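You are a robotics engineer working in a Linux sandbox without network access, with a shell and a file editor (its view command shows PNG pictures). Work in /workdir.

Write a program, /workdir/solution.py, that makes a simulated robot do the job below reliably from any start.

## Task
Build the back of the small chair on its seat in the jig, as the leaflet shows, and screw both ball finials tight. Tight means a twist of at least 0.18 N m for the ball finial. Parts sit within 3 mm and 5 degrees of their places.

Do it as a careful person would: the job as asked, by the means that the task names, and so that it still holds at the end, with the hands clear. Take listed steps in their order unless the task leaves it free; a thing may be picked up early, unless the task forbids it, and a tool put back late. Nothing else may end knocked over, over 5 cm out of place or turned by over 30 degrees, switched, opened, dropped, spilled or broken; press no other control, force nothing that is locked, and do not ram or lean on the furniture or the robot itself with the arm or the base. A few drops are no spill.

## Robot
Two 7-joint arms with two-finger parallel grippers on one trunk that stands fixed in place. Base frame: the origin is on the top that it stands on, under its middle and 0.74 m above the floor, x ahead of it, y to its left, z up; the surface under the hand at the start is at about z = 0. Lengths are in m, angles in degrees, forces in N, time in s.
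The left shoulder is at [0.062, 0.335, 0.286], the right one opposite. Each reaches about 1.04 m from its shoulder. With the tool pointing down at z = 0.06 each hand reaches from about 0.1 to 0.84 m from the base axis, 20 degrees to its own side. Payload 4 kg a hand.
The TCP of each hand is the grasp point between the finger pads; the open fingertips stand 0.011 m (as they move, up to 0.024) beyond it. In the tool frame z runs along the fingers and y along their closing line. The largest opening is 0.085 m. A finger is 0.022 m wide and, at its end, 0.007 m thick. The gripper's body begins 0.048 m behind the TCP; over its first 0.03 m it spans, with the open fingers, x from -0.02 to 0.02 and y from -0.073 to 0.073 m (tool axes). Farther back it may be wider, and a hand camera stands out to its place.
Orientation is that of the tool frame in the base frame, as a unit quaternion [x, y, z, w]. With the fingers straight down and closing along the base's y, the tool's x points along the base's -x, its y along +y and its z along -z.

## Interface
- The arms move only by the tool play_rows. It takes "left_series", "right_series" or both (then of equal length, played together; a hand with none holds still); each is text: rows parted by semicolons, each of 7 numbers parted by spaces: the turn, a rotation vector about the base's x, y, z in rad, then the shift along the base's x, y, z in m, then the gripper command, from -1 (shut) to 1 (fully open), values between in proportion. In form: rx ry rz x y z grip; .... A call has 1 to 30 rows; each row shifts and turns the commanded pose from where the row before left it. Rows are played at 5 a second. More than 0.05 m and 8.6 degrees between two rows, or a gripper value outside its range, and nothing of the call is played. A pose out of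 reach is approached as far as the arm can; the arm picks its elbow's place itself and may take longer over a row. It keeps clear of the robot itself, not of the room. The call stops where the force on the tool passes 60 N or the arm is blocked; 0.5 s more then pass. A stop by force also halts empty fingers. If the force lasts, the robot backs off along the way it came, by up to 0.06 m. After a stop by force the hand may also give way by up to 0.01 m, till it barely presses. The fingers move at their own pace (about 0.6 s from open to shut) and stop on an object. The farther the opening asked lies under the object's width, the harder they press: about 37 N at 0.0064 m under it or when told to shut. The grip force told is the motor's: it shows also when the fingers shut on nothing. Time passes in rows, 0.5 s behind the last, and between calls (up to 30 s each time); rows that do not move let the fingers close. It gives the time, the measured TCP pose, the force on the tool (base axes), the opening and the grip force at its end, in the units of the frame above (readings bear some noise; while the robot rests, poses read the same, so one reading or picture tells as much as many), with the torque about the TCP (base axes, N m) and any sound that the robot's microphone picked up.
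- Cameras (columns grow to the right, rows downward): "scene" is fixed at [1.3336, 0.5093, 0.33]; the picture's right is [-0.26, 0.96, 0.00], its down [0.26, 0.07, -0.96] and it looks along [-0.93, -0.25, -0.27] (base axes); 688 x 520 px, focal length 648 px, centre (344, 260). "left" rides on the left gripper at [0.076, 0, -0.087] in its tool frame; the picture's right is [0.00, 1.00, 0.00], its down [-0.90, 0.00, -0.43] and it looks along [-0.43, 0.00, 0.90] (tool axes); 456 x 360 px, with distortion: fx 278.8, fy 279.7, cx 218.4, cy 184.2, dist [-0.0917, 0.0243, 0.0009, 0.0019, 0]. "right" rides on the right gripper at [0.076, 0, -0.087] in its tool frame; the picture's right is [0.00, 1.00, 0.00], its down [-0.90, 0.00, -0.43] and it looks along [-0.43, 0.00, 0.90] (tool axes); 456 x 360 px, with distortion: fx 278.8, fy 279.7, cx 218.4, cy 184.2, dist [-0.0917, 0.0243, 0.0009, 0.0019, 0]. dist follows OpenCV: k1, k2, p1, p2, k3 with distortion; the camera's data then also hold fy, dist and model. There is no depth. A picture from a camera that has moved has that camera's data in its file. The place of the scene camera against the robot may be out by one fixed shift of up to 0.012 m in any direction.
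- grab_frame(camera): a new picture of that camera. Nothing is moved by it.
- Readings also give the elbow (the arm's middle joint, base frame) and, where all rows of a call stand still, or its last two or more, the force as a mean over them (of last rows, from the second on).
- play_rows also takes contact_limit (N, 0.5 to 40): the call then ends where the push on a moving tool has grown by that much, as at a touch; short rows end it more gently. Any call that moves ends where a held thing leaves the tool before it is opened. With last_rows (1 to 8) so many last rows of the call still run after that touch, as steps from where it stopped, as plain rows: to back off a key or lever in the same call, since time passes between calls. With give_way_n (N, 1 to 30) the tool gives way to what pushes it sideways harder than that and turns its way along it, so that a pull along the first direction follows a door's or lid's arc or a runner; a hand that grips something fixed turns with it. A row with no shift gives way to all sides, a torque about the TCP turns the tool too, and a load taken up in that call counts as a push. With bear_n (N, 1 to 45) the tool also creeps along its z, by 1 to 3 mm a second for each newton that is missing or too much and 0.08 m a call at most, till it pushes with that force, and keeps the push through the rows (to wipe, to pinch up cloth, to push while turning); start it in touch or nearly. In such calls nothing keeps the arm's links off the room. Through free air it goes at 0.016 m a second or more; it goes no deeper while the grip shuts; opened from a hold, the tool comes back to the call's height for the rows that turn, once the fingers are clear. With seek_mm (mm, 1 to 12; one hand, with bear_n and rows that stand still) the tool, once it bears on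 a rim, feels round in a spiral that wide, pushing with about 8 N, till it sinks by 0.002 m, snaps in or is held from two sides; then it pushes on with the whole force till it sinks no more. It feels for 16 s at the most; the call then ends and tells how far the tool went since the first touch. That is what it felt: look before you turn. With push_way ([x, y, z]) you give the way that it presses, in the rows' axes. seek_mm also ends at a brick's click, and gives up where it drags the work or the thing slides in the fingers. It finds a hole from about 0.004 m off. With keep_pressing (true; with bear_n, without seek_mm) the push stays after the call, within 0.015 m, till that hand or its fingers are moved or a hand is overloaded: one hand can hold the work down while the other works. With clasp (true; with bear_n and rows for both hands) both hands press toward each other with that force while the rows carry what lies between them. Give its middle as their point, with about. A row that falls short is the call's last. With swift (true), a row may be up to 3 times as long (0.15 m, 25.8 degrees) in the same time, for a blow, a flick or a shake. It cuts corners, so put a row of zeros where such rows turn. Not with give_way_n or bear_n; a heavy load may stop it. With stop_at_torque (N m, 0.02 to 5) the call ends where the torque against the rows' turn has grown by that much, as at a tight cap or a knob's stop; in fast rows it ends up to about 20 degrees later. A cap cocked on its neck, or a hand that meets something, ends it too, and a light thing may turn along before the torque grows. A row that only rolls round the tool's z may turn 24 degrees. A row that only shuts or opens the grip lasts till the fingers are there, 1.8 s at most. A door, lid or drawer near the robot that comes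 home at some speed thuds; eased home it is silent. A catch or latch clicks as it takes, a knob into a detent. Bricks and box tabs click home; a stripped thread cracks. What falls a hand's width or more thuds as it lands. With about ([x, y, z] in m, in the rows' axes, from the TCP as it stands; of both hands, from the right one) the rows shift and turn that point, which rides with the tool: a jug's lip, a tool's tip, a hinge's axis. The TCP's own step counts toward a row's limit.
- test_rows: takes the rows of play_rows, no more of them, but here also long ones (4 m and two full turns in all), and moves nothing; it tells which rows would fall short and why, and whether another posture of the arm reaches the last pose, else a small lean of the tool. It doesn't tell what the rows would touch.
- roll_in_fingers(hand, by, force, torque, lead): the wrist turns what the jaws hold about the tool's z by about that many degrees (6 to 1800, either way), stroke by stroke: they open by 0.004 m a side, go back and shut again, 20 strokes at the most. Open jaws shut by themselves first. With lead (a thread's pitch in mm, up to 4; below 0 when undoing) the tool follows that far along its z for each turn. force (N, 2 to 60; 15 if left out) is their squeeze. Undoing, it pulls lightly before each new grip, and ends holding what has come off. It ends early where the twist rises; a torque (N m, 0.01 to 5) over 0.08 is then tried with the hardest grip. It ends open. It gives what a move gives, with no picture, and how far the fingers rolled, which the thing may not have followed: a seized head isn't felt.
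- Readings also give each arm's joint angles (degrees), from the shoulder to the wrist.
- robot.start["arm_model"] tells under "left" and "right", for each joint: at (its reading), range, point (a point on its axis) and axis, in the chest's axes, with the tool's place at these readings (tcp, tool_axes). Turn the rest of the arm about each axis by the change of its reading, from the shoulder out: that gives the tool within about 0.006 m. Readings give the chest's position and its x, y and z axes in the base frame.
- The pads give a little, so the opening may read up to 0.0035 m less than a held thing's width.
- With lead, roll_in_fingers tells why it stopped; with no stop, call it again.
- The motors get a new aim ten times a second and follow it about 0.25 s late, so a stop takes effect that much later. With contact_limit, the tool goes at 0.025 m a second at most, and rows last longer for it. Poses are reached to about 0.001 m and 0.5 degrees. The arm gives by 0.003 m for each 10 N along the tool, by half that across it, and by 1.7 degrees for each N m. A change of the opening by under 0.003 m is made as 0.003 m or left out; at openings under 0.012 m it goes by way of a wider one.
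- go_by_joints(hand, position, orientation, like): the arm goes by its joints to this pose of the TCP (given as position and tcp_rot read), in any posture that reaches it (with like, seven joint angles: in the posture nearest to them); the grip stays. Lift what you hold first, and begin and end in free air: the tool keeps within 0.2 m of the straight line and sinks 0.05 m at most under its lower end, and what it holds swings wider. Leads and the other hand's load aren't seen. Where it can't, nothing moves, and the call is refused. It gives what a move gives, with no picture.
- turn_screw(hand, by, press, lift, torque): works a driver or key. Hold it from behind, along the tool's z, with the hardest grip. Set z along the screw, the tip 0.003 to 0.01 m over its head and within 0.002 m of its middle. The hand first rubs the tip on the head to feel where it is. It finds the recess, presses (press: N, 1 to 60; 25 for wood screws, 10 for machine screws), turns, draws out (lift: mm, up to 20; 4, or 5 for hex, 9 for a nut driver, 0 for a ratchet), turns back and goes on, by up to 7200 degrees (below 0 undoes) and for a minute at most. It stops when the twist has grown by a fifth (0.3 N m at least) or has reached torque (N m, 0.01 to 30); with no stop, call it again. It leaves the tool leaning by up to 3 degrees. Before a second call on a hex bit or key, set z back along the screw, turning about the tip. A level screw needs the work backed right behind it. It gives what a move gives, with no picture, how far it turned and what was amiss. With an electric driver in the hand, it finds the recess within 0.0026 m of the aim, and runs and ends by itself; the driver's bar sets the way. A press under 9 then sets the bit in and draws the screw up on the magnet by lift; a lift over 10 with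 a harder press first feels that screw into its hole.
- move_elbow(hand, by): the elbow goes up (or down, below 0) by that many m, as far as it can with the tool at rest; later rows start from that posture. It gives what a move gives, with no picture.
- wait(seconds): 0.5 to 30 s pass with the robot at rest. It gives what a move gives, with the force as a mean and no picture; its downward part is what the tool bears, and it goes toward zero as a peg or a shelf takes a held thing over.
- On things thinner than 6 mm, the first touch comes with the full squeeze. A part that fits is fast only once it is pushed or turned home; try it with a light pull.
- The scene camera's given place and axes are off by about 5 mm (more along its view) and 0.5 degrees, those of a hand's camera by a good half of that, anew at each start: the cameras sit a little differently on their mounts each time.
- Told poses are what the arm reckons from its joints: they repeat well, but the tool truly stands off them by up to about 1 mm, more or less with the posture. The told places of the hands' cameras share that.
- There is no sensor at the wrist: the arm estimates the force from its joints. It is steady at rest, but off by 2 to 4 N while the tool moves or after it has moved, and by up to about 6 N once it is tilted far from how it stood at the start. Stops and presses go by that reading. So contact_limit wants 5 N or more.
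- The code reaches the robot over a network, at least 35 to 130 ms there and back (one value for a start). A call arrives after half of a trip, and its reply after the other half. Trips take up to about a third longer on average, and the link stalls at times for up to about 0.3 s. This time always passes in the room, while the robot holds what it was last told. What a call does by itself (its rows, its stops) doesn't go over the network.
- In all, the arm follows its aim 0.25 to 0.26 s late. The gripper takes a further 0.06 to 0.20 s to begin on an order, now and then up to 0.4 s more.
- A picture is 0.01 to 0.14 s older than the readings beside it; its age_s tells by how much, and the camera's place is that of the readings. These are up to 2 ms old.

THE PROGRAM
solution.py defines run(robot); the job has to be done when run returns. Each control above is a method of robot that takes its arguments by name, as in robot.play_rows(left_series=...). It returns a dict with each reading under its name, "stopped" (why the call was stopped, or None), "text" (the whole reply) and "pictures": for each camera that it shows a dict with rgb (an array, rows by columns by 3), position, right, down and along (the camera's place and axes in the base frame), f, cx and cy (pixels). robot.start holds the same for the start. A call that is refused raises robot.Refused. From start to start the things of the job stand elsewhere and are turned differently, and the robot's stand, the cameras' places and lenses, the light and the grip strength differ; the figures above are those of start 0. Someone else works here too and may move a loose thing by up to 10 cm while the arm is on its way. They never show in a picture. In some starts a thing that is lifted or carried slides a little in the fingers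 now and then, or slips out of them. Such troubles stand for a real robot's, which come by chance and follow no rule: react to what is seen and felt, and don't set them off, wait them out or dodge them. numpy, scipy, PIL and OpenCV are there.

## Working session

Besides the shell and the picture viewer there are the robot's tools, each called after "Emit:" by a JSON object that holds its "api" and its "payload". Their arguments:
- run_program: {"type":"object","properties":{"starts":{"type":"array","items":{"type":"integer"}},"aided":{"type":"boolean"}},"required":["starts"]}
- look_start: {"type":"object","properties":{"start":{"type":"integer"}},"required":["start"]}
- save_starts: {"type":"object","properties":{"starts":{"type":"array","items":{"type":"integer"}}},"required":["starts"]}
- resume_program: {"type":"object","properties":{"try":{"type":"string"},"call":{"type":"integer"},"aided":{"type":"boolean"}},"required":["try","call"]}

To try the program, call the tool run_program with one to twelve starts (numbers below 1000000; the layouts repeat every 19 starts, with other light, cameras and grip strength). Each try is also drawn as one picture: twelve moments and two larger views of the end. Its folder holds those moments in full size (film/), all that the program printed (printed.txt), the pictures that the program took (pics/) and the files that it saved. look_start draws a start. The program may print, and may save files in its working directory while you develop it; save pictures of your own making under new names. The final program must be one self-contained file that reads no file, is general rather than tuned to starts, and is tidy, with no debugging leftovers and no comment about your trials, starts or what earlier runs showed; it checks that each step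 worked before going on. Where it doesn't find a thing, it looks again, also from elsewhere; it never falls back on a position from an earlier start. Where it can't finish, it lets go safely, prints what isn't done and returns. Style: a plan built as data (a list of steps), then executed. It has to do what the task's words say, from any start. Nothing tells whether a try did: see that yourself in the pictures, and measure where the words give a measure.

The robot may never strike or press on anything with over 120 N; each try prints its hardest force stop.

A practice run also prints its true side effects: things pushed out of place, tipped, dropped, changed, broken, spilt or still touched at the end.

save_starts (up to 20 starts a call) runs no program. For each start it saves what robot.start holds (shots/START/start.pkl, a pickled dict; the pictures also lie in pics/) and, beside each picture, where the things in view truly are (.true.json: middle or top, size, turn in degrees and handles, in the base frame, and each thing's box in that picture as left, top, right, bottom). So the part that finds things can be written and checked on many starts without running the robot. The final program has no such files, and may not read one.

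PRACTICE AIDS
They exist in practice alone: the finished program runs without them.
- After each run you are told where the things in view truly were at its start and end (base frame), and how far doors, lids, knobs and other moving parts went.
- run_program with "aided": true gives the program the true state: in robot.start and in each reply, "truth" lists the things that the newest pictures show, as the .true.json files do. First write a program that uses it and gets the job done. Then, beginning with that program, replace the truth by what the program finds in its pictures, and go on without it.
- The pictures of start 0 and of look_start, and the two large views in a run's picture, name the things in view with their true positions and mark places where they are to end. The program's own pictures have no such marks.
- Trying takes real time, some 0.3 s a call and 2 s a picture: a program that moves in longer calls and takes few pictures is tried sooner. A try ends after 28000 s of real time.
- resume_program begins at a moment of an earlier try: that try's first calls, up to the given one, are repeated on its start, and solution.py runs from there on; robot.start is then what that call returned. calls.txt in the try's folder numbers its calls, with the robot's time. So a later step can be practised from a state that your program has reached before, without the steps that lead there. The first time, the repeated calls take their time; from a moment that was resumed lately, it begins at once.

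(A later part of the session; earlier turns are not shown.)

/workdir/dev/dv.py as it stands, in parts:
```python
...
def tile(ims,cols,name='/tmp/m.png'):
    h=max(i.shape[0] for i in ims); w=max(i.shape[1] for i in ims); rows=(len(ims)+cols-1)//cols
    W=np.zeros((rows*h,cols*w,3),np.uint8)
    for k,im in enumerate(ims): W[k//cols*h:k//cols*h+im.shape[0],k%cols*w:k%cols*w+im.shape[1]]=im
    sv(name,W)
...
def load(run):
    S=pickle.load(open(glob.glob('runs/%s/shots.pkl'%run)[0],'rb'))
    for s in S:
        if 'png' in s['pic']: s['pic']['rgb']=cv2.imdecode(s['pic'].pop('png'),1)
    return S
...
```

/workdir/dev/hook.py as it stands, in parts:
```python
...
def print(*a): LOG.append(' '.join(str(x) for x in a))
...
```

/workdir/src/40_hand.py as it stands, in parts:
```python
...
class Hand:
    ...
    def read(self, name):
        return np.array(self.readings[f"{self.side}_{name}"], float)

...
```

```bash
cd /workdir; cat dev/mk.sh dev/hook.py dev/wrap.py dev/e20.py dev/pm.py dev/dv.py dev/all.py
```

```text
#!/bin/sh
cd /workdir; cat src/*.py dev/hook.py dev/wrap.py "$@" > solution.py; python3 -m py_compile solution.py && echo built

# ---- dev hooks
import pickle, time
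np.set_printoptions(precision=2, suppress=True, linewidth=220)
SHOTS=[]; LOG=[]; say=print
def print(*a): LOG.append(' '.join(str(x) for x in a))
class Spy:
    def __init__(s,robot):
        s.robot=robot; s.start=robot.start; s.Refused=robot.Refused; s.last=dict(robot.start); s.n=0; s.truth=robot.start.get('truth'); s.text=''
    def __getattr__(s,name):
        def f(**k):
            s.n+=1
            out=getattr(s.robot,name)(**k); s.text=out['text']
            if name=='grab_frame':
                s.last.update(out)
                pic=dict(out['pictures'][k['camera']]); pic['png']=cv2.imencode('.png',np.asarray(pic.pop('rgb'),np.uint8))[1]
                SHOTS.append(dict(pic=pic,cam=k['camera'],tag=str(s.n),truth=out.get('truth'),read={a:b for a,b in s.last.items() if a not in('pictures','text','truth','arm_model')}))
            elif name=='test_rows':
                if 'every row' not in out['text']: print('   [%d] test_rows:'%s.n,out['text'][:160].replace('\n',' | '))
            else:
                s.last.update(out)
                if name not in('play_rows','wait'): print('   [%d] %s'%(s.n,name),out['stopped'],out['text'].split('chest axes')[-1].split('\n',1)[-1][:200].replace('\n',' | ') if name!='go_by_joints' else '')
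                elif out['stopped'] and 'contact_limit' not in k: print('   [%d] STOP'%s.n,out['stopped'][:200])
            if out.get('truth'): s.truth=out['truth']
            return out
        return f
def save_shots():
    pickle.dump(SHOTS,open('shots.pkl','wb')); open('log.txt','w').write('\n'.join(LOG)+'\n')
    say(' | '.join(l[:90] for l in LOG if l[:1]!=' ' and not l.startswith(('done','stopped')))[-600:])

# ---- dev wrapper
import traceback
VERBOSE=False
def kind_of(n): return POST if 'post' in n else SPINDLE if 'spindle' in n else SPLAT if 'splat' in n else RAIL if 'lower' in n else CREST if 'crest' in n else FINIAL if 'finial' in n else None
def terr(kind,pose):
    best=None
    for t in SPY.truth or []:
        if kind_of(t['name']) is kind:
            d=carry(pose,kind.solid.middle)-np.array(t['centre'])
            if best is None or np.linalg.norm(d)<best[0]: best=(np.linalg.norm(d),'err%s tilt%s/%.0f'%((d*1000).round(1),t.get('tilt'),np.degrees(np.arccos(np.clip(pose[2,2],-1,1)))))
    return best[1] if best else ''
def log(*a): print('   [%d %.0fs]'%(SPY.n,SPY.last['t']),*a)
def wrap(cls,name,after=None,before=None):
    f=getattr(cls,name)
    def g(self,*a,**k):
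        b=before(self,*a,**k) if before else None
        out=f(self,*a,**k)
        if after: after(self,out,b,*a,**k)
        return out
    setattr(cls,name,g)
LASTFIT=[None]
_best_fit=best_fit
def best_fit(*a,**k):
    LASTFIT[0]=_best_fit(*a,**k); return LASTFIT[0]
def q(): return 'q%.2f n%d'%LASTFIT[0][1:]
def _survey(c,*_):
    log('jig',(c.jig[:3,3]*1000).round(1),'yaw %.2f'%azimuth(c.jig[:3,0]),'rack',(carry(inverse(c.jig),c.rack[:3,3])*1000).round(1),'%.2f'%azimuth(c.rack[:3,0]),'lost',[p.kind.name for p in c.parts if p.lost_at is not None])
    for h in c.hands: log(h.side,(h.mount.error[:3]*1000).round(1),np.degrees(h.mount.error[3:]).round(2),'cast %.2f'%h.mount.cast)
wrap(Cell,'post_lookout',_survey)
wrap(Cell,'confirm',lambda c,o,b,p:log('confirm',p.kind.name,o,q(),terr(p.kind,p.pose)))
wrap(Cell,'watch',lambda c,o,b,p,*a:log('watch',q(),'moved',((p.pose-b)[:3,3]*1000).round(1),'%.1f'%apart(p.pose,b)[1],terr(p.kind,p.pose),'F',p.hand.read('force')),lambda c,p,*a:p.pose)
wrap(Cell,'inspect',lambda c,o,b,p,goal,*a:log('inspect',o,q(),'off',(np.array(p.off(goal))*(1000,1000,1)).round(1),terr(p.kind,p.pose)))
wrap(Cell,'pick',lambda c,o,b,h,p,hold:log('picked',p.kind.name,'tilt %.0f cost %.1f open %d width %.1f'%(np.degrees(np.arccos(np.clip(-h.pose[2,2],-1,1))),hold.cost,hold.opening,h.width)))
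wrap(Cell,'search',lambda c,o,b,v,p,k,g:log('search',k.name,[('%.2f'%f.quality,f.count) for f in o[:3]]))
wrap(Hand,'feel',lambda h,o,b,goal,*a:o and log('felt, short by',((h.pose-goal)[:3,3]*1000).round(1),'F',h.read('force')))
wrap(Hand,'seek',lambda h,o,b,*a:log('seek',((h.pose-b)[:3,3]*1000).round(1),SPY.text.split('chest axes')[-1].split('\n',1)[-1][:200].replace('\n',' | ')),lambda h,*a:h.pose)
_follow=Hand.follow
def follow(h,path):
    q0=h.read('joint angles')
    try: _follow(h,path)
    except Setback as e:
        log('follow failed',len(path),'goal',path[-1][:3,3],path[-1][:3,2],'miss',((h.pose-path[-1])[:3,3]*1000).round(1),'%.1f'%apart(h.pose,path[-1])[1],'q',q0.round(),h.read('joint angles').round(),'min ease %.0f'%h.ease(np.array(path),180).min(),SPY.text.split('chest axes')[-1].split('\n',1)[-1][:200].replace('\n',' | '))
        raise
Hand.follow=follow
_shut=Cell.shut_on
def shut_on(c,h,p,hold):
    w=[]; j=h.jaws
    def jaws(o): j(o); w.append(round(h.width,1))
    h.jaws=jaws
    try: return _shut(c,h,p,hold)
    except Setback: log('shut widths',w,'expected',hold.grasp.width,'miss',((h.pose-hold.pose@hold.grasp.pose)[:3,3]*1000).round(1)); raise
    finally: del h.jaws
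Cell.shut_on=shut_on
_run=run
def run(robot):
    global SPY
    SPY=Spy(robot)
    try: _run(SPY)
    except Exception: print(traceback.format_exc()[-1500:])
    log('end; cpu %.0f'%time.process_time())
    save_shots()

_put=Cell.put; SEEN=set()
def put(c,hand,part,hold,watched=False):
    if part.kind in SEEN or not watched: return _put(c,hand,part,hold,watched)
    SEEN.add(part.kind)
    def tool_at(height): return raised(hold.pose, height) @ inverse(part.local)
    c.travel(hand, hand.lifted(tool_at(hold.lead), tool_at(hold.lead + 0.035)[2, 3])); c.travel(c.right,c.lookout); c.watch(part)
    lead={POST:18,SPINDLE:12,SPLAT:12,RAIL:181,CREST:40,FINIAL:4}[part.kind]*MM
    depth={POST:6,SPINDLE:6,SPLAT:6,RAIL:70,CREST:39,FINIAL:4}[part.kind]*MM
    hand.move(tool_at(lead+5*MM),0.01); res=[]
    big=2 if part.kind in(RAIL,CREST) else 1
    for d in [(i,0) for i in range(-3,4)]+[(0,i) for i in range(-3,4) if i]+[(i,i) for i in(-1,1)]+[(i,-i) for i in(-1,1)]:
        g=shift(*c.jig[:3,:2]@np.array(d)*MM*big)@tool_at(lead+5*MM)
        hand.move(g,0.01); hand.settle(g,part.local[:3,3])
        o=(part.pose[:3,3]-hold.pose[:3,3])@c.jig[:3,:3]*1000
        stop=hand.play(between(hand.aim,raised(hand.aim,-5*MM-depth),0.002*big),contact_limit=6)
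        c.look(hand); z=(part.pose[2,3]-hold.pose[2,3]-lead)*1000
        t=min((t for t in SPY.truth if kind_of(t['name']) is part.kind),key=lambda t:np.linalg.norm(t['centre']-part.pose[:3,3]))
        print('  peck',part.kind.name,o[:2].round(1),'z %.1f'%z,'STOP' if stop else '','true',((np.array(t['centre'])-carry(hold.pose,part.kind.solid.middle))@c.jig[:3,:3]*1000).round(1),t['tilt'])
        hand.move(raised(hand.aim,tool_at(lead+5*MM)[2,3]-hand.aim[2,3]),0.01)
    return _put(c,hand,part,hold,watched)
Cell.put=put
def screw_on(c,kind,spot,lead,thread):
    part, goal = c.next_part(kind), c.jig @ place(*spot)
    c.set_in(part, goal, lead * MM, thread * MM)
PLAN[-2:]=[Step('f',screw_on,PLAN[-2].arguments)]
# usage: pm.py RUN "tags or a-b" cols scale
import sys,cv2,glob,pickle,numpy as np
run=sys.argv[1]; cols=int(sys.argv[3]) if len(sys.argv)>3 else 3; sc=float(sys.argv[4]) if len(sys.argv)>4 else 1
want=[]
for w in sys.argv[2].split():
    a=[int(x) for x in w.split('-')]; want+=range(a[0],a[-1]+1)
ims=[]
for s in pickle.load(open(glob.glob('runs/%s/shots.pkl'%run)[0],'rb')):
    if int(s['tag']) in want:
        im=cv2.imdecode(s['pic']['png'],1)[...,::-1]; im=cv2.resize((255*(im/255.)**0.8).astype(np.uint8),(int(456*sc),int(360*sc)),interpolation=cv2.INTER_CUBIC if sc>1 else cv2.INTER_AREA); cv2.putText(im,s['tag']+s['cam'][0],(3,14),0,0.5,(0,255,255),1); ims.append(im)
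while len(ims)%cols: ims.append(ims[0]*0)
cv2.imwrite('/tmp/m.png',np.vstack([np.hstack(ims[i:i+cols]) for i in range(0,len(ims),cols)]))
# offline helpers: exec'd after the src modules
import pickle, glob, time
np.set_printoptions(precision=2, suppress=True, linewidth=200)
def sv(n,im): cv2.imwrite(n,np.ascontiguousarray(im[...,::-1]))
def overlay(view,solid,pose,others=(),scale=2,im=None,col=(0,255,0)):
    if im is None: im=cv2.resize(view.rgb,None,fx=scale,fy=scale,interpolation=cv2.INTER_CUBIC)
    p,px,n=view.contour(solid,pose,others)
    for a in px: cv2.circle(im,tuple(np.round(((a+0.5)*scale-0.5)*16).astype(int).tolist()),10,col,-1,cv2.LINE_AA,4)
    return im
def rect(view,T,xr,yr,res,grid=10):
    A,B=np.meshgrid(np.arange(xr[0],xr[1],res),np.arange(yr[1],yr[0],-res))
    px,_=view.project(carry(T,np.stack([A,B,0*A],-1)*MM))
    im=cv2.remap(view.rgb,px.astype(np.float32),None,cv2.INTER_CUBIC)
    im=(255*(im/255.)**0.7).astype(np.uint8)
    if grid:
        for a in np.arange(np.ceil(xr[0]/grid)*grid,xr[1],grid):
            x=int(round((a-xr[0])/res)); im[::6,min(x,im.shape[1]-1)]=(0,255,0); cv2.putText(im,'%d'%a,(x+2,12),0,0.35,(255,255,0),1)
        for b in np.arange(np.ceil(yr[0]/grid)*grid,yr[1],grid):
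            y=int(round((yr[1]-b)/res)); im[min(y,im.shape[0]-1),::6]=(0,255,0); cv2.putText(im,'%d'%b,(2,y-2),0,0.35,(255,255,0),1)
    return im
def tile(ims,cols,name='/tmp/m.png'):
    h=max(i.shape[0] for i in ims); w=max(i.shape[1] for i in ims); rows=(len(ims)+cols-1)//cols
    W=np.zeros((rows*h,cols*w,3),np.uint8)
    for k,im in enumerate(ims): W[k//cols*h:k//cols*h+im.shape[0],k%cols*w:k%cols*w+im.shape[1]]=im
    sv(name,W)
def show(T): return '%s yaw %.2f rv %s'%(T[:3,3]*1000,azimuth(T[:3,0]),np.degrees(turn_between(turn(Z,azimuth(T[:3,0])),T)))
SEAT0=shift(0.4313,0.1343,0)@turn(Z,45)
def tool(r,h):
    return shift(*r[h+'_position'])@turn(Rotation.from_quat(r[h+'_tcp_rot']).as_rotvec())
def mkview(s,mount):
    return View(s['pic'],mount,tool(s['read'],s['cam']),[(gripper(round(s['read'][h+'_width']*1000)),tool(s['read'],h)) for h in('left','right')])
def load(run):
    S=pickle.load(open(glob.glob('runs/%s/shots.pkl'%run)[0],'rb'))
    for s in S:
        if 'png' in s['pic']: s['pic']['rgb']=cv2.imdecode(s['pic'].pop('png'),1)
    return S
def tru(truth,name): return [t for t in truth if name in t['name']]
def seat_true(truth):
    c=np.array(tru(truth,'seat')[0]['centre']); U=heading(45); c0=SEAT0[:3,3]
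    return shift(*(c0+U*0.05*round((c-c0)@U/0.05)))@turn(Z,45)
def alltruth(S):
    out={}
    for s in S:
        for t in s['truth'] or []: out[(t['name'],tuple(np.round(t['centre'],2)))]=t
    return list(out.values())
def true_pose(t):
    n=t['name']; c=np.array(t['centre'])
    if 'finial' in n and t['tilt']>60:
        d=heading(t['yaw']-90)*np.sin(np.radians(t['tilt']))+Z*np.cos(np.radians(t['tilt']))
        return frame(np.cross(Z,d),d,c-d*0.019)
    k=kind_of(n); return shift(*c)@turn(Z,t['yaw'])@shift(*-k.solid.middle)
def kind_of(n): return POST if 'post' in n else SPINDLE if 'spindle' in n else SPLAT if 'splat' in n else RAIL if 'lower' in n else CREST if 'crest' in n else FINIAL if 'finial' in n else None
def err(kind,pose,truth):
    best=None
    for t in truth:
        if kind_of(t['name']) is kind:
            T=true_pose(t); d=carry(pose,kind.solid.middle)-np.array(t['centre'])
            a=np.degrees(np.arccos(np.clip((pose[:3,:3]@kind.axis)@(T[:3,:3]@kind.axis),-1,1)))
            if kind.axis[0]: a=min(a,180-a)
            if best is None or np.linalg.norm(d)<best[0]: best=(np.linalg.norm(d),'%s d%s ax%.1f up%.0f'%(kind.name,(d*1000).round(1),a,np.degrees(np.arccos(np.clip(pose[2,2],-1,1)))))
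    return best[1] if best else kind.name+' ?'
import glob
exec(''.join(open(f).read() for f in sorted(glob.glob('/workdir/src/*.py')))+open('/workdir/dev/dv.py').read())
```

```bash
cd /workdir; ls runs | tail -30; cat runs/024*/log.txt | cut -c1-220 | head -90
```

```text
015_start21
015_start24
015_start26
015_start29
015_start32
015_start34
015_start35
015_start40
015_start43
015_start45
015_start48
015_start51
016_start0
017_start0
018_start0
019_start11
019_start12
019_start17
019_start18
019_start4
019_start6
019_start9
020_start0
021_start0
022_start0
023_start2
023_start3
023_start5
023_start8
024_start2
   [6] go_by_joints None 
   [48 72s] search lower rail [('0.83', 1642), ('0.62', 938)]
   [48 72s] search crest rail [('0.82', 1200)]
   [48 72s] search finial [('0.86', 417), ('0.81', 328)]
   [48 72s] search finial [('0.81', 328)]
   [59 106s] jig [430.6 134.    0. ] yaw 45.04 rack [-314.8   25.     0. ] 45.00 lost []
   [59 106s] left [ 0.8 -1.8  3.9] [0.14 0.08 0.15] cast 0.03
   [59 106s] right [1.7 0.8 7.6] [-0.18 -0.23  0.08] cast 0.00
done: find the jig and the parts
   [63] go_by_joints None 
   [73 128s] picked post tilt 0 cost 0.0 open 38 width 16.5
   [78 142s] watch q0.71 n333 moved [ 0.6 -0.6  0.2] 0.9 err[ 0.9 -0.8  1.6] tilt0/1 F [-0.4 -1.7 -0.1]
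  peck post [-3.6 -0.1] z 1.5 STOP true [-4.4  0.8 18.5] 1
  peck post [-2.  -0.1] z -5.4  true [-0.2  0.8 11.5] 1
  peck post [-1.6 -0.2] z -5.2  true [ 0.5  1.5 11.5] 1
  peck post [0.1 0.5] z -5.3  true [ 1.2  2.2 11.5] 1
  peck post [1.3 0.1] z -6.4  true [ 1.2  2.2 10.5] 1
  peck post [1.6 0.3] z -6.5  true [ 1.9  1.5 10.5] 1
  peck post [3.6 0.1] z -5.7  true [ 2.7  2.2 11.5] 2
  peck post [-0.3 -3.4] z 1.3 STOP true [-0.9 -2.7 18.5] 1
  peck post [ 0.2 -2.2] z 1.1 STOP true [ 0.5 -1.3 18.5] 1
  peck post [-0.6 -0.9] z 1.1 STOP true [-0.9  0.1 17.5] 1
  peck post [-0.2  0.8] z 1.2 STOP true [-0.9  2.9 18.5] 1
  peck post [-0.1  2. ] z 1.1 STOP true [-0.9  4.3 18.5] 1
  peck post [0.  2.8] z 1.2 STOP true [-0.2  5.  18.5] 1
  peck post [-1.2 -1.3] z 1.1 STOP true [-1.6  0.8 18.5] 1
  peck post [1.2 0.6] z 1.4 STOP true [ 1.2  3.6 18.5] 1
  peck post [-1.3  1.3] z 1.2 STOP true [-2.3  4.3 18.5] 1
  peck post [ 1.3 -1.4] z 0.9 STOP true [ 1.2  0.8 17.5] 1
   [184 236s] watch q0.54 n333 moved [-6.5  6.5 -0.4] 2.7 err[ 0.2 -0.3  0. ] tilt2/3 F [ 0.4 -0.8  1. ]
   [186 240s] felt, short by [ 0.8 -0.8 26.6] F [-0.4 -0.8  0.9]
   [188 240s] watch q0.55 n333 moved [-0.6  0.6 -0.2] 0.3 err[ 0.4 -0.2  0.5] tilt1/0 F [-0.4 -0.8  0.9]
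   [190 240s] watch q0.55 n333 moved [ 0.1 -0.1  0.1] 0.0 err[ 0.5 -0.3  0.7] tilt1/0 F [-0.4 -0.8  0.9]
   [191 259s] seek [ 1.3  1.  -1.6] : [[1.0, 0.0, 0.0001], [0.0, 1.0, 0.0001], [-0.0001, -0.0001, 1.0]]
   [192 260s] felt, short by [ 0.9 -0.6 22.9] F [ 0.3 -1.3  0.8]
   [194 260s] watch q0.55 n327 moved [-2.3  2.3  2.4] 1.3 err[-0.1  0.1 -0.4] tilt1/1 F [ 0.3 -1.3  0.8]
   [196 260s] watch q0.54 n328 moved [ 0.  -0.  -0.1] 0.1 err[-0.2  0.1 -1.6] tilt1/1 F [ 0.3 -1.3  0.8]
   [199 264s] felt, short by [ 0.5 -0.7 26.1] F [ 0.7 -1.1  1.6]
   [201 264s] watch q0.52 n329 moved [-0.3  0.3  0. ] 0.0 err[ 1.  -0.2 -1.2] tilt2/0 F [ 0.7 -1.1  1.6]
   [203 264s] watch q0.52 n327 moved [-0.1  0.1  0.1] 0.1 err[ 1.  -0.2 -1.1] tilt2/0 F [ 0.7 -1.1  1.6]
   [204 282s] seek [ 1.   1.3 -1.1] : [[1.0, 0.0, 0.0001], [0.0, 1.0, 0.0001], [-0.0001, -0.0001, 1.0]]
   [205 284s] felt, short by [ 0.9  0.2 23.8] F [-0.4 -0.9 -0.5]
   [207 284s] watch q0.53 n322 moved [-0.9  0.9  1.9] 0.3 err[0.7 0.1 0.5] tilt2/0 F [-0.4 -0.9 -0.5]
first post: the post does not go in
   [212 298s] watch q0.57 n179 moved [  1.5   1.4 -14.2] 1.1 err[  0.    1.1 -14.7] tilt2/1 F [-0.1 -2.2 -0.2]
   [216 303s] felt, short by [-0.1 -0.4 11.9] F [-0.5 -1.6 -0.3]
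   [218 303s] watch q0.72 n167 moved [1.8 1.8 5.5] 0.0 err[ 1.6  1.7 -8.7] tilt1/0 F [-0.5 -1.6 -0.3]
   [220 303s] watch q0.74 n156 moved [-1.  -1.   4.1] 0.7 err[ 1.5  1.6 -4.6] tilt1/1 F [-0.5 -1.6 -0.3]
   [221 322s] seek [-0.3  0.3 -4.1] : [[1.0, 0.0, 0.0], [0.0, 1.0, 0.0], [0.0, 0.0, 1.0]]
   [222 323s] felt, short by [-0.6 -0.2 15.9] F [ 0.7 -0.4 -1.3]
   [224 323s] watch q0.79 n162 moved [ 1.2  1.1 -1.8] 0.4 err[ 2.8  2.2 -8.6] tilt1/0 F [ 0.7 -0.4 -1.3]
   [226 323s] watch q0.77 n168 moved [ 0.5  0.5 -2.7] 0.2 err[  2.    2.4 -11.3] tilt1/0 F [ 0.7 -0.4 -1.3]
   [230 329s] felt, short by [-0.9  0.1 15.7] F [ 1.4 -0.4 -0.9]
   [232 329s] watch q0.73 n164 moved [0.2 0.2 1.2] 0.4 err[  2.6   2.5 -10.1] tilt0/1 F [ 1.4 -0.4 -0.9]
   [234 329s] watch q0.72 n172 moved [ 0.6  0.5 -4.5] 0.5 err[  2.5   2.4 -14.6] tilt0/1 F [ 1.4 -0.4 -0.9]
   [235 347s] seek [ 0.5 -1.5 -1.2] : [[1.0, 0.0, 0.0], [0.0, 1.0, 0.0], [0.0, 0.0, 1.0]]
   [236 348s] felt, short by [ 0.2 -0.8 10. ] F [1.1 1.  1.1]
   [238 348s] watch q0.62 n170 moved [1.7 1.7 1.3] 1.0 err[  2.3   2.1 -14.9] tilt1/2 F [1.1 1.  1.1]
   [239 350s] felt, short by [ -0.4  -0.3 300.9] F [ 0.3 -1.   0. ]
   [254] go_by_joints None 
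   [260 385s] search post [('0.76', 585)]
   [268] go_by_joints None 
first post: the left hand finds no free way
   [270] go_by_joints None 
first post: the left hand finds no free way
   [272] go_by_joints None 
first post: the left hand finds no free way
   [274] go_by_joints None 
first post: the left hand finds no free way
   [276] go_by_joints None 
first post: the left hand finds no free way
not done: first post, second post, lower rail, first spindle, second spindle, third spindle, fourth spindle, splat, crest rail, f
   [276 406s] end; cpu 25
```

```bash
cd /workdir; python3 dev/pm.py "024*" "184-207" 4 0.9
```

```text
(no output)
```

View /tmp/m.png

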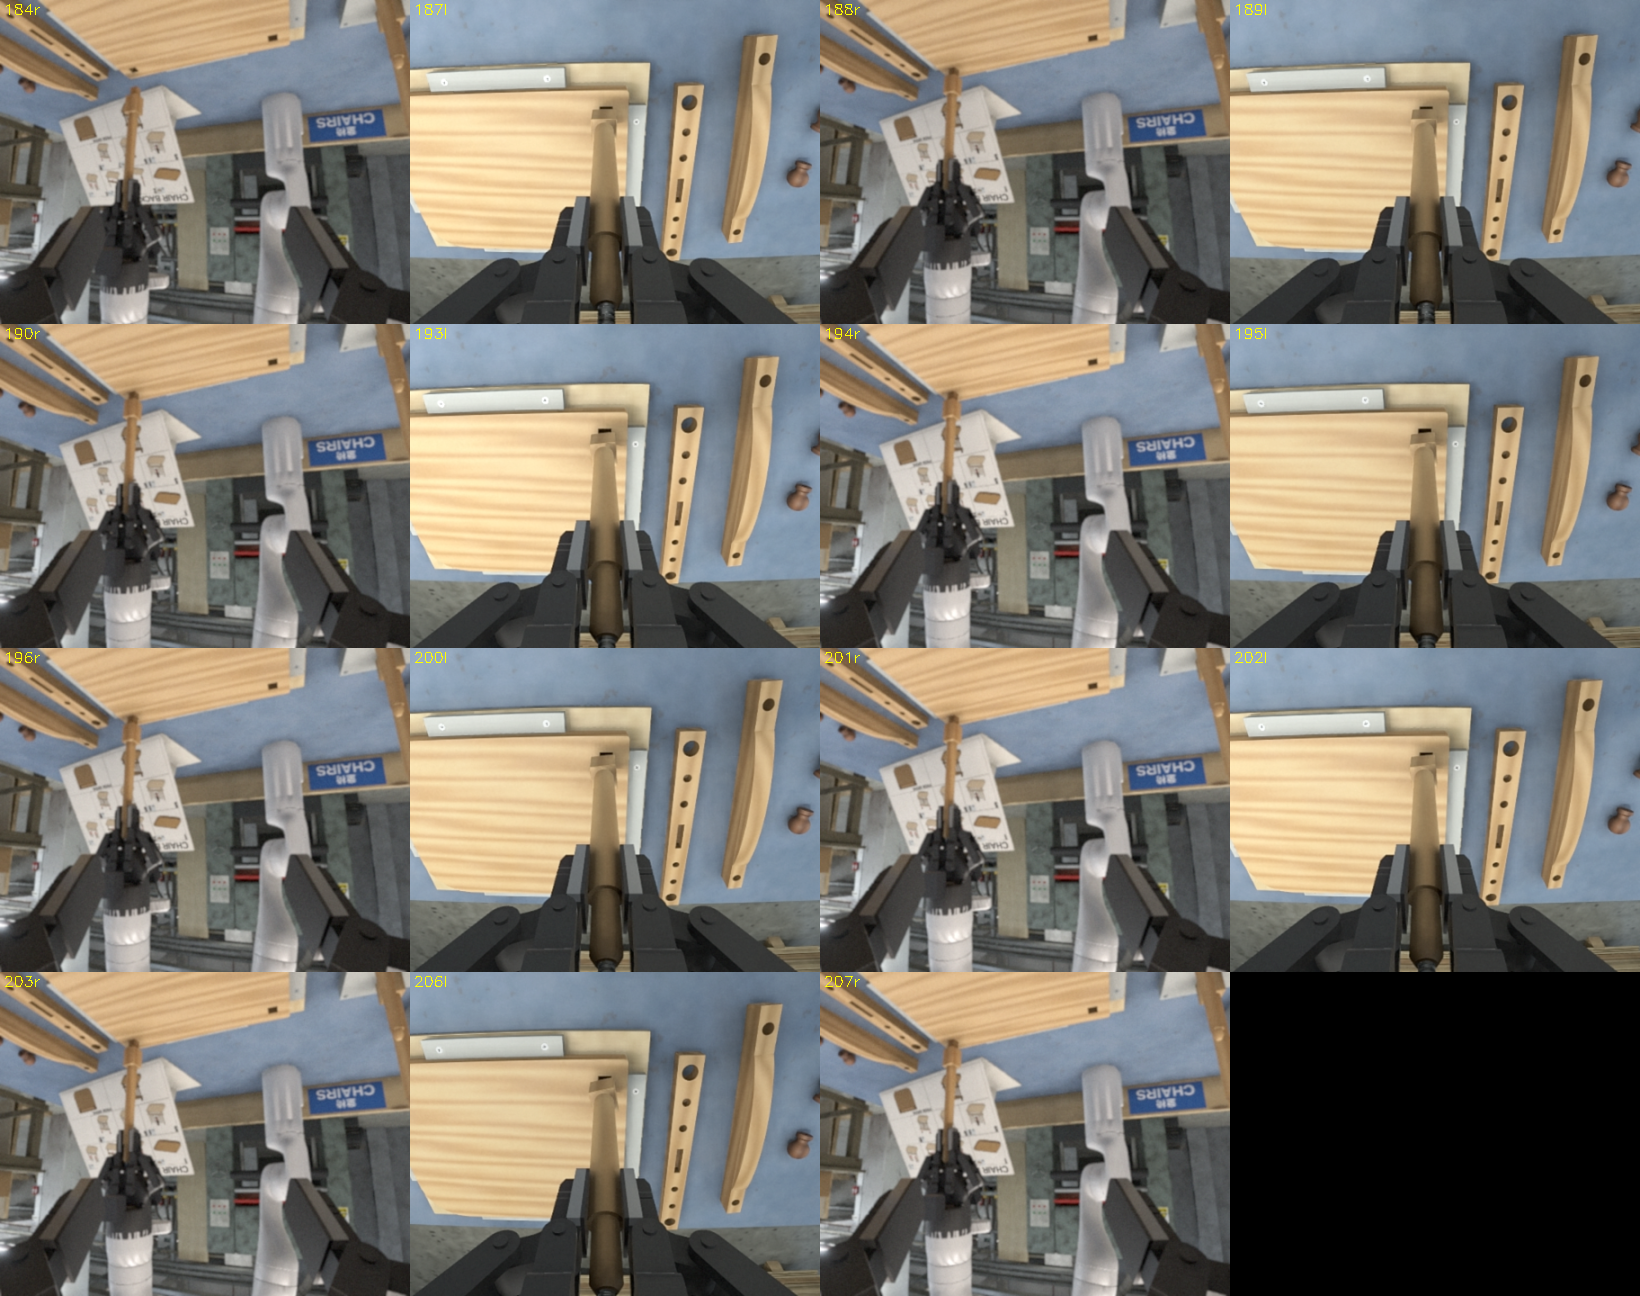

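```bash
cd /workdir; cat > /tmp/a.py <<'E'
exec(open('dev/all.py').read())
S=load('024*')
ims=[]
for s in S:
    if int(s['tag'])>70 and int(s['tag'])<210 and s['cam']=='left':
        t=[t for t in s['truth'] if 'post' in t['name'] and t['centre'][1]>0.2]
        print(s['tag'],[(x['name'],x['yaw'],x['tilt']) for x in t])
        if len(ims)<24: ims.append(cv2.resize(s['pic']['rgb'][90:170,180:260],None,fx=3,fy=3,interpolation=cv2.INTER_CUBIC))
tile(ims,8)
E
python3 /tmp/a.py
```

```text
77 [('chair post', -45.0, 0)]
83 [('chair post', -45.0, 1)]
90 [('chair post', -45.0, 1)]
95 [('chair post', -45.0, 1)]
101 [('chair post', -45.0, 1)]
108 [('chair post', -45.0, 1)]
114 [('chair post', -45.0, 1)]
120 [('chair post', -45.0, 2)]
125 [('chair post', -45.0, 1)]
130 [('chair post', -45.0, 1)]
136 [('chair post', -45.0, 1)]
144 [('chair post', -45.0, 1)]
149 [('chair post', -45.0, 1)]
155 [('chair post', -45.0, 1)]
162 [('chair post', -45.0, 1)]
167 [('chair post', -45.0, 1)]
171 [('chair post', -45.0, 1)]
179 [('chair post', -45.0, 1)]
183 [('chair post', -45.0, 2)]
187 [('chair post', -45.0, 1)]
189 [('chair post', -45.0, 1)]
193 [('chair post', -40.0, 1)]
195 [('chair post', -40.0, 1)]
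200 [('chair post', -40.0, 2)]
202 [('chair post', -40.0, 2)]
206 [('chair post', -33.0, 2)]
```

View /tmp/m.png

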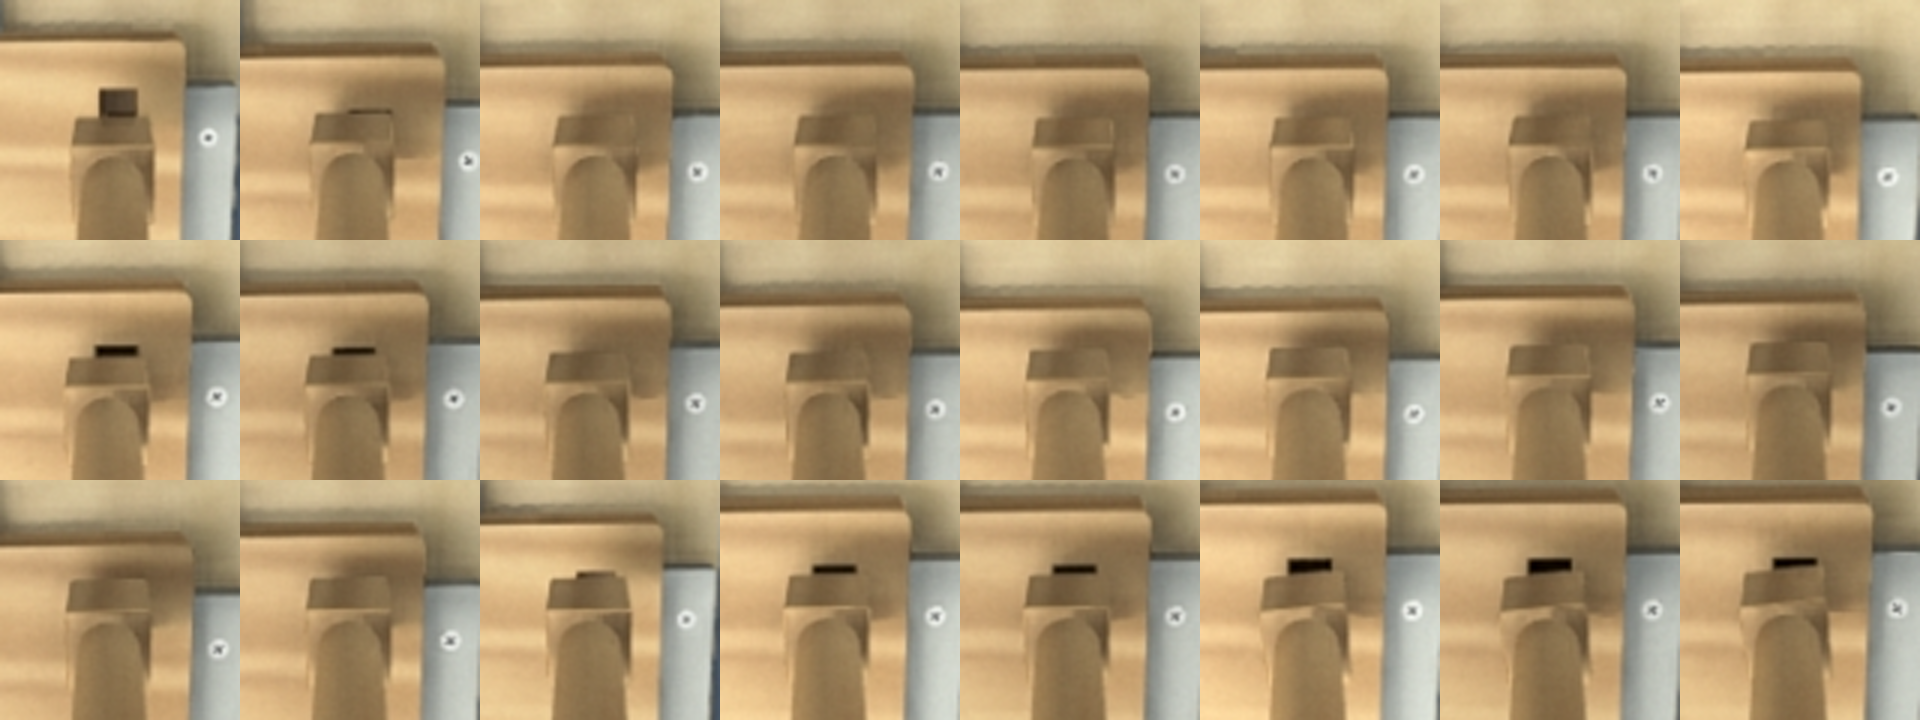

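```bash
cd /workdir; for s in 2 3 5 8; do echo == $s; grep -v "^done\|test_rows" runs/023_start$s/printed.txt | cut -c1-130 | sed -n '8,34p'; done
```

```text
== 2
   [59 110s] left [ 0.7 -1.7  4. ] [0.17 0.1  0.14] cast 0.03
   [59 110s] right [1.4 0.8 7.5] [-0.18 -0.11  0.  ] cast 0.00
   [63] go_by_joints None 
   [71 132s] picked post tilt 0 cost 0.0 open 38 width 16.5
   [75 139s] watch q0.57 n316 moved [0. 0. 2.] 0.7 err[-1.6 -1.5  2.6] tilt1/1 F [-0.1 -0.1 -1.3]
   [77 143s] felt, short by [ 0.5  0.4 10.1] F [-0.8 -2.   0.5]
   [79 143s] watch q0.71 n294 moved [-0.6 -0.6  0.1] 0.7 err[-1.2 -0.7  1.5] tilt1/1 F [-0.8 -2.   0.5]
   [81 143s] watch q0.69 n294 moved [-0.  -0.  -0.1] 0.0 err[-1.2 -0.7  1.4] tilt1/1 F [-0.8 -2.   0.5]
   [82 162s] seek [-1.7 -0.5 -1.3] : [[1.0, 0.0, 0.0001], [0.0, 1.0, 0.0001], [-0.0001, -0.0001, 1.0]]
   [83 163s] felt, short by [-0.8  0.7  7.7] F [ 0.6 -2.6 -0.2]
   [85 163s] watch q0.55 n290 moved [1.2 1.2 1.6] 1.1 err[-1.5 -1.1  0.3] tilt0/1 F [ 0.6 -2.6 -0.2]
   [90 168s] inspect True q0.72 n360 off [0.2 1.1 0.4] err[-1.2 -0.8  0.6] tilt0/0
   [101 187s] picked post tilt 0 cost 0.0 open 38 width 16.5
   [105 190s] watch q0.70 n299 moved [0.6 0.6 1.9] 0.1 err[0.6 0.8 1.9] tilt1/0 F [ 1.5 -1.8  0.8]
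   [110 197s] felt, short by [-0.1 -0.3 10. ] F [ 1.7 -1.7  0.8]
   [112 197s] watch q0.70 n272 moved [ 1.1  1.1 -4.7] 0.5 err[ 0.3  0.7 -3.5] tilt1/1 F [ 1.7 -1.7  0.8]
   [117 202s] inspect True q0.76 n337 off [1.3 0.6 0.1] err[-0.6 -0.2  0.1] tilt0/0
   [129 222s] confirm lower rail True q0.82 n798 err[-1.  -0.5  0.1] tilt0/0
   [133] go_by_joints None 
   [139 241s] picked lower rail tilt 0 cost 0.2 open 52 width 30.0
   [145 253s] watch q0.81 n264 moved [ 0.5  0.5 -1.4] 0.3 err[ 0.3  0.4 -1.9] tilt0/0 F [ 0.6 -2.2 -0.8]
   [148 266s] felt, short by [1.1 0.5 6.6] F [ 0.5 -1.6 -0.3]
   [150 266s] watch q0.71 n310 moved [-0.1 -0.1  0.7] 0.2 err[-0.5  0.4 -1.2] tilt0/0 F [ 0.5 -1.6 -0.3]
   [155 270s] inspect True q0.73 n374 off [ 0.8 -1.4  0.5] err[-0.8  0.3 -0.5] tilt0/0
   [163 287s] picked spindle tilt 0 cost 0.0 open 34 width 11.9
   [167 293s] watch q0.62 n238 moved [-0.  -0.   0.8] 0.9 err[ 0.6 -0.8  1.2] tilt0/1 F [0.8 0.3 1. ]
   [171 299s] felt, short by [ 0.3 -0.6  9.3] F [-0.1 -1.3  2.5]
== 3
   [57 114s] right [ 2.5  0.6 -5.5] [0.23 0.14 0.36] cast 0.00
   [61] go_by_joints None 
   [67 133s] picked post tilt 0 cost 0.0 open 38 width 16.3
   [72 141s] watch q0.69 n326 moved [0.1 0.1 0.5] 0.8 err[-0.3 -0.3  0.4] tilt0/1 F [ 2.9  0.7 -0.4]
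   [75 145s] felt, short by [-0.3  0.1 26.2] F [ 1.7 -0.5  1. ]
   [77 145s] watch q0.69 n325 moved [ 0.1  0.1 -0.3] 0.2 err[-0.1 -0.5  0.8] tilt1/0 F [ 1.7 -0.5  1. ]
   [79 145s] watch q0.66 n325 moved [ 0.1  0.1 -0.2] 0.1 err[-0.1 -0.5  0.5] tilt1/0 F [ 1.7 -0.5  1. ]
   [80 163s] seek [ 1.5  0.2 -2.2] : [[1.0, 0.0, 0.0001], [0.0, 1.0, 0.0001], [-0.0001, -0.0001, 1.0]]
   [81 164s] felt, short by [ 0.3 -0.1 20.6] F [ 0.8 -1.3  0.5]
   [83 164s] watch q0.67 n313 moved [-2.2 -2.1  3.9] 1.2 err[-0.3 -1.4  1.7] tilt1/0 F [ 0.8 -1.3  0.5]
   [85 164s] watch q0.64 n304 moved [-0.5 -0.5 -1.5] 0.3 err[-0.5 -1.6  0.3] tilt1/1 F [ 0.8 -1.3  0.5]
   [89 170s] felt, short by [ 0.1 -0.3  8. ] F [-0.1 -0.1  1. ]
   [91 170s] watch q0.69 n296 moved [0.4 0.4 0.3] 0.1 err[ 1.   0.  -0.4] tilt0/0 F [-0.1 -0.1  1. ]
   [96 174s] inspect True q0.80 n338 off [ 0.4 -2.2  0.3] err[-0.1 -0.6 -2.7] tilt0/0
   [105 188s] picked post tilt 0 cost 0.0 open 38 width 16.3
   [109 191s] watch q0.70 n299 moved [-0.1 -0.1  1.2] 0.2 err[ 0.7 -0.5  1.3] tilt0/0 F [-0.4 -2.5 -0.1]
   [112 195s] felt, short by [ 0.6 -0.4 25.6] F [0.8 0.2 1.3]
   [114 195s] watch q0.68 n294 moved [ 0.1  0.1 -1.9] 0.3 err[ 1.  -0.  -0.9] tilt1/0 F [0.8 0.2 1.3]
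   [116 195s] watch q0.67 n294 moved [-0.2 -0.2  0.2] 0.1 err[ 1.1  0.  -0.6] tilt1/1 F [0.8 0.2 1.3]
   [117] STOP stopped in row 2 (left hand): it sank and bears again, or is held from two sides; the commanded pose is now the meas
   [117 210s] seek [  3.6   0.9 -17.5] stopped in row 2 (left hand): it sank and bears again, or is held from two sides; the comma
   [118 211s] felt, short by [ 1.2 -0.   5.6] F [1.9 0.1 1. ]
   [120 211s] watch q0.62 n279 moved [-2.6 -2.3 -9.6] 0.9 err[  1.5   0.3 -11.8] tilt2/1 F [1.9 0.1 1. ]
   [125 216s] inspect True q0.84 n330 off [0.2 0.5 0.3] err[0.3 0.2 0. ] tilt0/0
   [137 236s] confirm lower rail True q0.87 n798 err[ 0.5 -0.4 -0.7] tilt0/0
   [141] go_by_joints None 
   [147 254s] picked lower rail tilt 0 cost 1.0 open 52 width 30.0
== 5
   [60 104s] left [-0.3 -0.3  0.8] [ 0.    0.01 -0.12] cast 0.01
   [60 104s] right [ 3.3 -2.6  3.9] [-0.13  0.22  0.14] cast 0.00
   [67 118s] picked post tilt 0 cost 0.0 open 38 width 16.4
   [72 126s] watch q0.66 n339 moved [-0.  -0.  -0.9] 1.1 err[ 0.2 -0.1  0.7] tilt0/1 F [-0.4  1.8 -2.2]
   [74 130s] felt, short by [0.5 0.  7.4] F [-0.3  1.9 -0.9]
   [76 130s] watch q0.70 n317 moved [-1.1  1.1  0.8] 0.5 err[-0.  -0.8  0. ] tilt1/0 F [-0.3  1.9 -0.9]
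   [81 134s] inspect True q0.76 n337 off [ 0.5 -2.4  0.1] err[-0.5  1.1 -2.9] tilt0/0
   [89 148s] picked post tilt 0 cost 0.0 open 38 width 16.4
   [93 152s] watch q0.50 n342 moved [0. 0. 0.] 0.0 err[ 0.  -0.8  0.7] tilt0/0 F [ 0.4 -0.8 -1.1]
   [95 156s] felt, short by [0.3 0.2 7.4] F [-0.1  0.2 -0.3]
   [97 156s] watch q0.75 n323 moved [-1.6  1.6 -1.7] 1.3 err[-2.8  3.4 -2.8] tilt0/1 F [-0.1  0.2 -0.3]
   [102 160s] inspect True q0.78 n365 off [ 0.2 -0.3  0.4] err[ 0.5  1.3 -0.8] tilt0/0
   [114] go_by_joints None 
   [118 191s] confirm lower rail True q0.75 n798 err[-0.6  0.6  1.1] tilt0/1
   [127 207s] picked lower rail tilt 1 cost 2.2 open 39 width 30.0
   [133 217s] watch q0.74 n269 moved [ 0.1  0.1 -2.2] 0.0 err[-0.5  0.5 -0.7] tilt1/0 F [-0.1 -0.1 -1.9]
   [140 234s] felt, short by [ 0.5 -0.1  6.8] F [-1.5  0.1 -1.1]
   [142 234s] watch q0.67 n306 moved [0.2 0.2 0.2] 0.1 err[-0.4  0.6 -0.7] tilt0/0 F [-1.5  0.1 -1.1]
   [147 238s] inspect True q0.71 n372 off [ 0.2 -0.9  0.3] err[-0.3  0.4 -0.5] tilt0/0
   [156 254s] picked spindle tilt 0 cost 0.0 open 34 width 12.0
   [161 263s] watch q0.66 n260 moved [ 0.6  1.  -1. ] 0.3 err[-0.5 -0.3 -1.3] tilt0/0 F [ 0.5 -0.2 -2.7]
   [164 268s] felt, short by [ 0.8 -0.5  8.2] F [-0.8 -0.1 -0.2]
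   [166 268s] watch q0.72 n227 moved [-0.4 -0.7 -0.7] 0.6 err[-1.1  0.4 -1.8] tilt0/1 F [-0.8 -0.1 -0.2]
   [171 272s] inspect True q0.75 n260 off [ 0.5 -0.8  0.1] err[ 0.   0.3 -1.3] tilt0/0
   [181 286s] picked spindle tilt 0 cost 0.0 open 34 width 12.0
   [186 298s] watch q0.70 n238 moved [ 1.5  2.6 -0.5] 0.2 err[ 0.5  2.2 -1. ] tilt0/0 F [-0.9 -0.1 -1.4]
   [188 302s] felt, short by [ 0.6 -0.2  8.1] F [-0.3  0.1  0.3]
== 8
   [59 106s] left [1.  1.5 3.9] [-0.07  0.22 -0.13] cast 0.08
   [59 106s] right [0.8 3.7 1.1] [ 0.66 -0.11  0.34] cast 0.00
   [63] go_by_joints None 
   [71 126s] picked post tilt 0 cost 0.0 open 38 width 16.3
   [76 134s] watch q0.68 n320 moved [-0.2 -0.2  0.5] 0.2 err[-0.2  0.3  0.1] tilt0/0 F [-0.2  0.7  0.7]
   [80 140s] felt, short by [ 0.3 -0.4  8.6] F [-0.4  0.3 -0.7]
   [82 140s] watch q0.71 n298 moved [0.8 0.8 0.2] 0.4 err[ 0.6  0.4 -0.2] tilt0/0 F [-0.4  0.3 -0.7]
   [87 144s] inspect True q0.73 n338 off [ 1.  -1.9  0.1] err[-0.4  0.7 -2.4] tilt0/0
   [96 161s] picked post tilt 0 cost 0.0 open 38 width 16.3
   [100 164s] watch q0.64 n298 moved [0.9 0.9 1.4] 0.1 err[0.9 1.2 1. ] tilt1/0 F [0.2 0.5 0.3]
   [102 169s] felt, short by [-0.1 -0.   9.7] F [-0.1  0.2 -0.1]
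   [104 169s] watch q0.66 n280 moved [0.4 0.4 1.3] 0.2 err[1.1 0.9 2.2] tilt0/0 F [-0.1  0.2 -0.1]
   [106 169s] watch q0.65 n280 moved [0.1 0.1 0.1] 0.0 err[1.1 0.9 2.3] tilt0/0 F [-0.1  0.2 -0.1]
   [107 187s] seek [ 1.1  0.  -2.9] : [[1.0, 0.0, 0.0001], [0.0, 1.0, 0.0], [-0.0001, 0.0, 1.0]]
   [108 188s] felt, short by [0.9 0.1 4.5] F [ 1.5 -0.4  2. ]
   [110 188s] watch q0.68 n259 moved [0.2 0.2 6.6] 0.4 err[0.7 0.4 2.4] tilt0/0 F [ 1.5 -0.4  2. ]
   [112 188s] watch q0.67 n259 moved [-0.1 -0.1  0. ] 0.1 err[0.6 0.3 2.4] tilt0/0 F [ 1.5 -0.4  2. ]
   [115 194s] felt, short by [ 0.7  0.2 11.3] F [ 0.6 -1.   1. ]
   [117 194s] watch q0.67 n259 moved [ 0.4  0.4 -0.1] 0.1 err[1.3 0.6 2.2] tilt0/0 F [ 0.6 -1.   1. ]
   [119 194s] watch q0.68 n257 moved [ 0.2  0.2 -0.1] 0.2 err[1.2 0.5 2.1] tilt0/0 F [ 0.6 -1.   1. ]
   [120 212s] seek [ 0.5  0.2 -2.3] : [[1.0, 0.0, 0.0001], [0.0, 1.0, 0.0], [-0.0001, 0.0, 1.0]]
   [121 213s] felt, short by [0.9 0.5 7.3] F [-0.4  0.1 -0.3]
   [123 213s] watch q0.69 n257 moved [-0.1 -0.1  1.2] 0.1 err[0.2 0.9 0.7] tilt0/0 F [-0.4  0.1 -0.3]
   [128 217s] inspect True q0.65 n329 off [1.4 1.5 0.2] err[0.1 1.2 1. ] tilt0/0
   [140 238s] confirm lower rail True q0.82 n798 err[-0.2 -0.3 -0.5] tilt0/2
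   [144] go_by_joints None 
   [150 256s] picked lower rail tilt 1 cost 0.2 open 52 width 30.1
```

```bash
cd /workdir; cat > /tmp/a.py <<'E'
exec(open('dev/all.py').read())
S=load('024*')
ims=[]
for s in S:
    if s['tag'] in('78','184','188'):
        im=s['pic']['rgb']
        print(s['tag'],s['read']['left_position'],s['read']['left_tcp_rot'])
        ims.append(cv2.resize(im[50:170,110:190],None,fx=7,fy=7,interpolation=cv2.INTER_CUBIC))
tile(ims,3)
E
python3 /tmp/a.py
```

```text
78 [0.4511, 0.288, 0.2654] [0.383, 0.924, -0.001, 0.002]
184 [0.4492, 0.2917, 0.2653] [0.384, 0.923, -0.004, 0.009]
188 [0.45, 0.2913, 0.2309] [0.384, 0.923, -0.013, 0.031]
```

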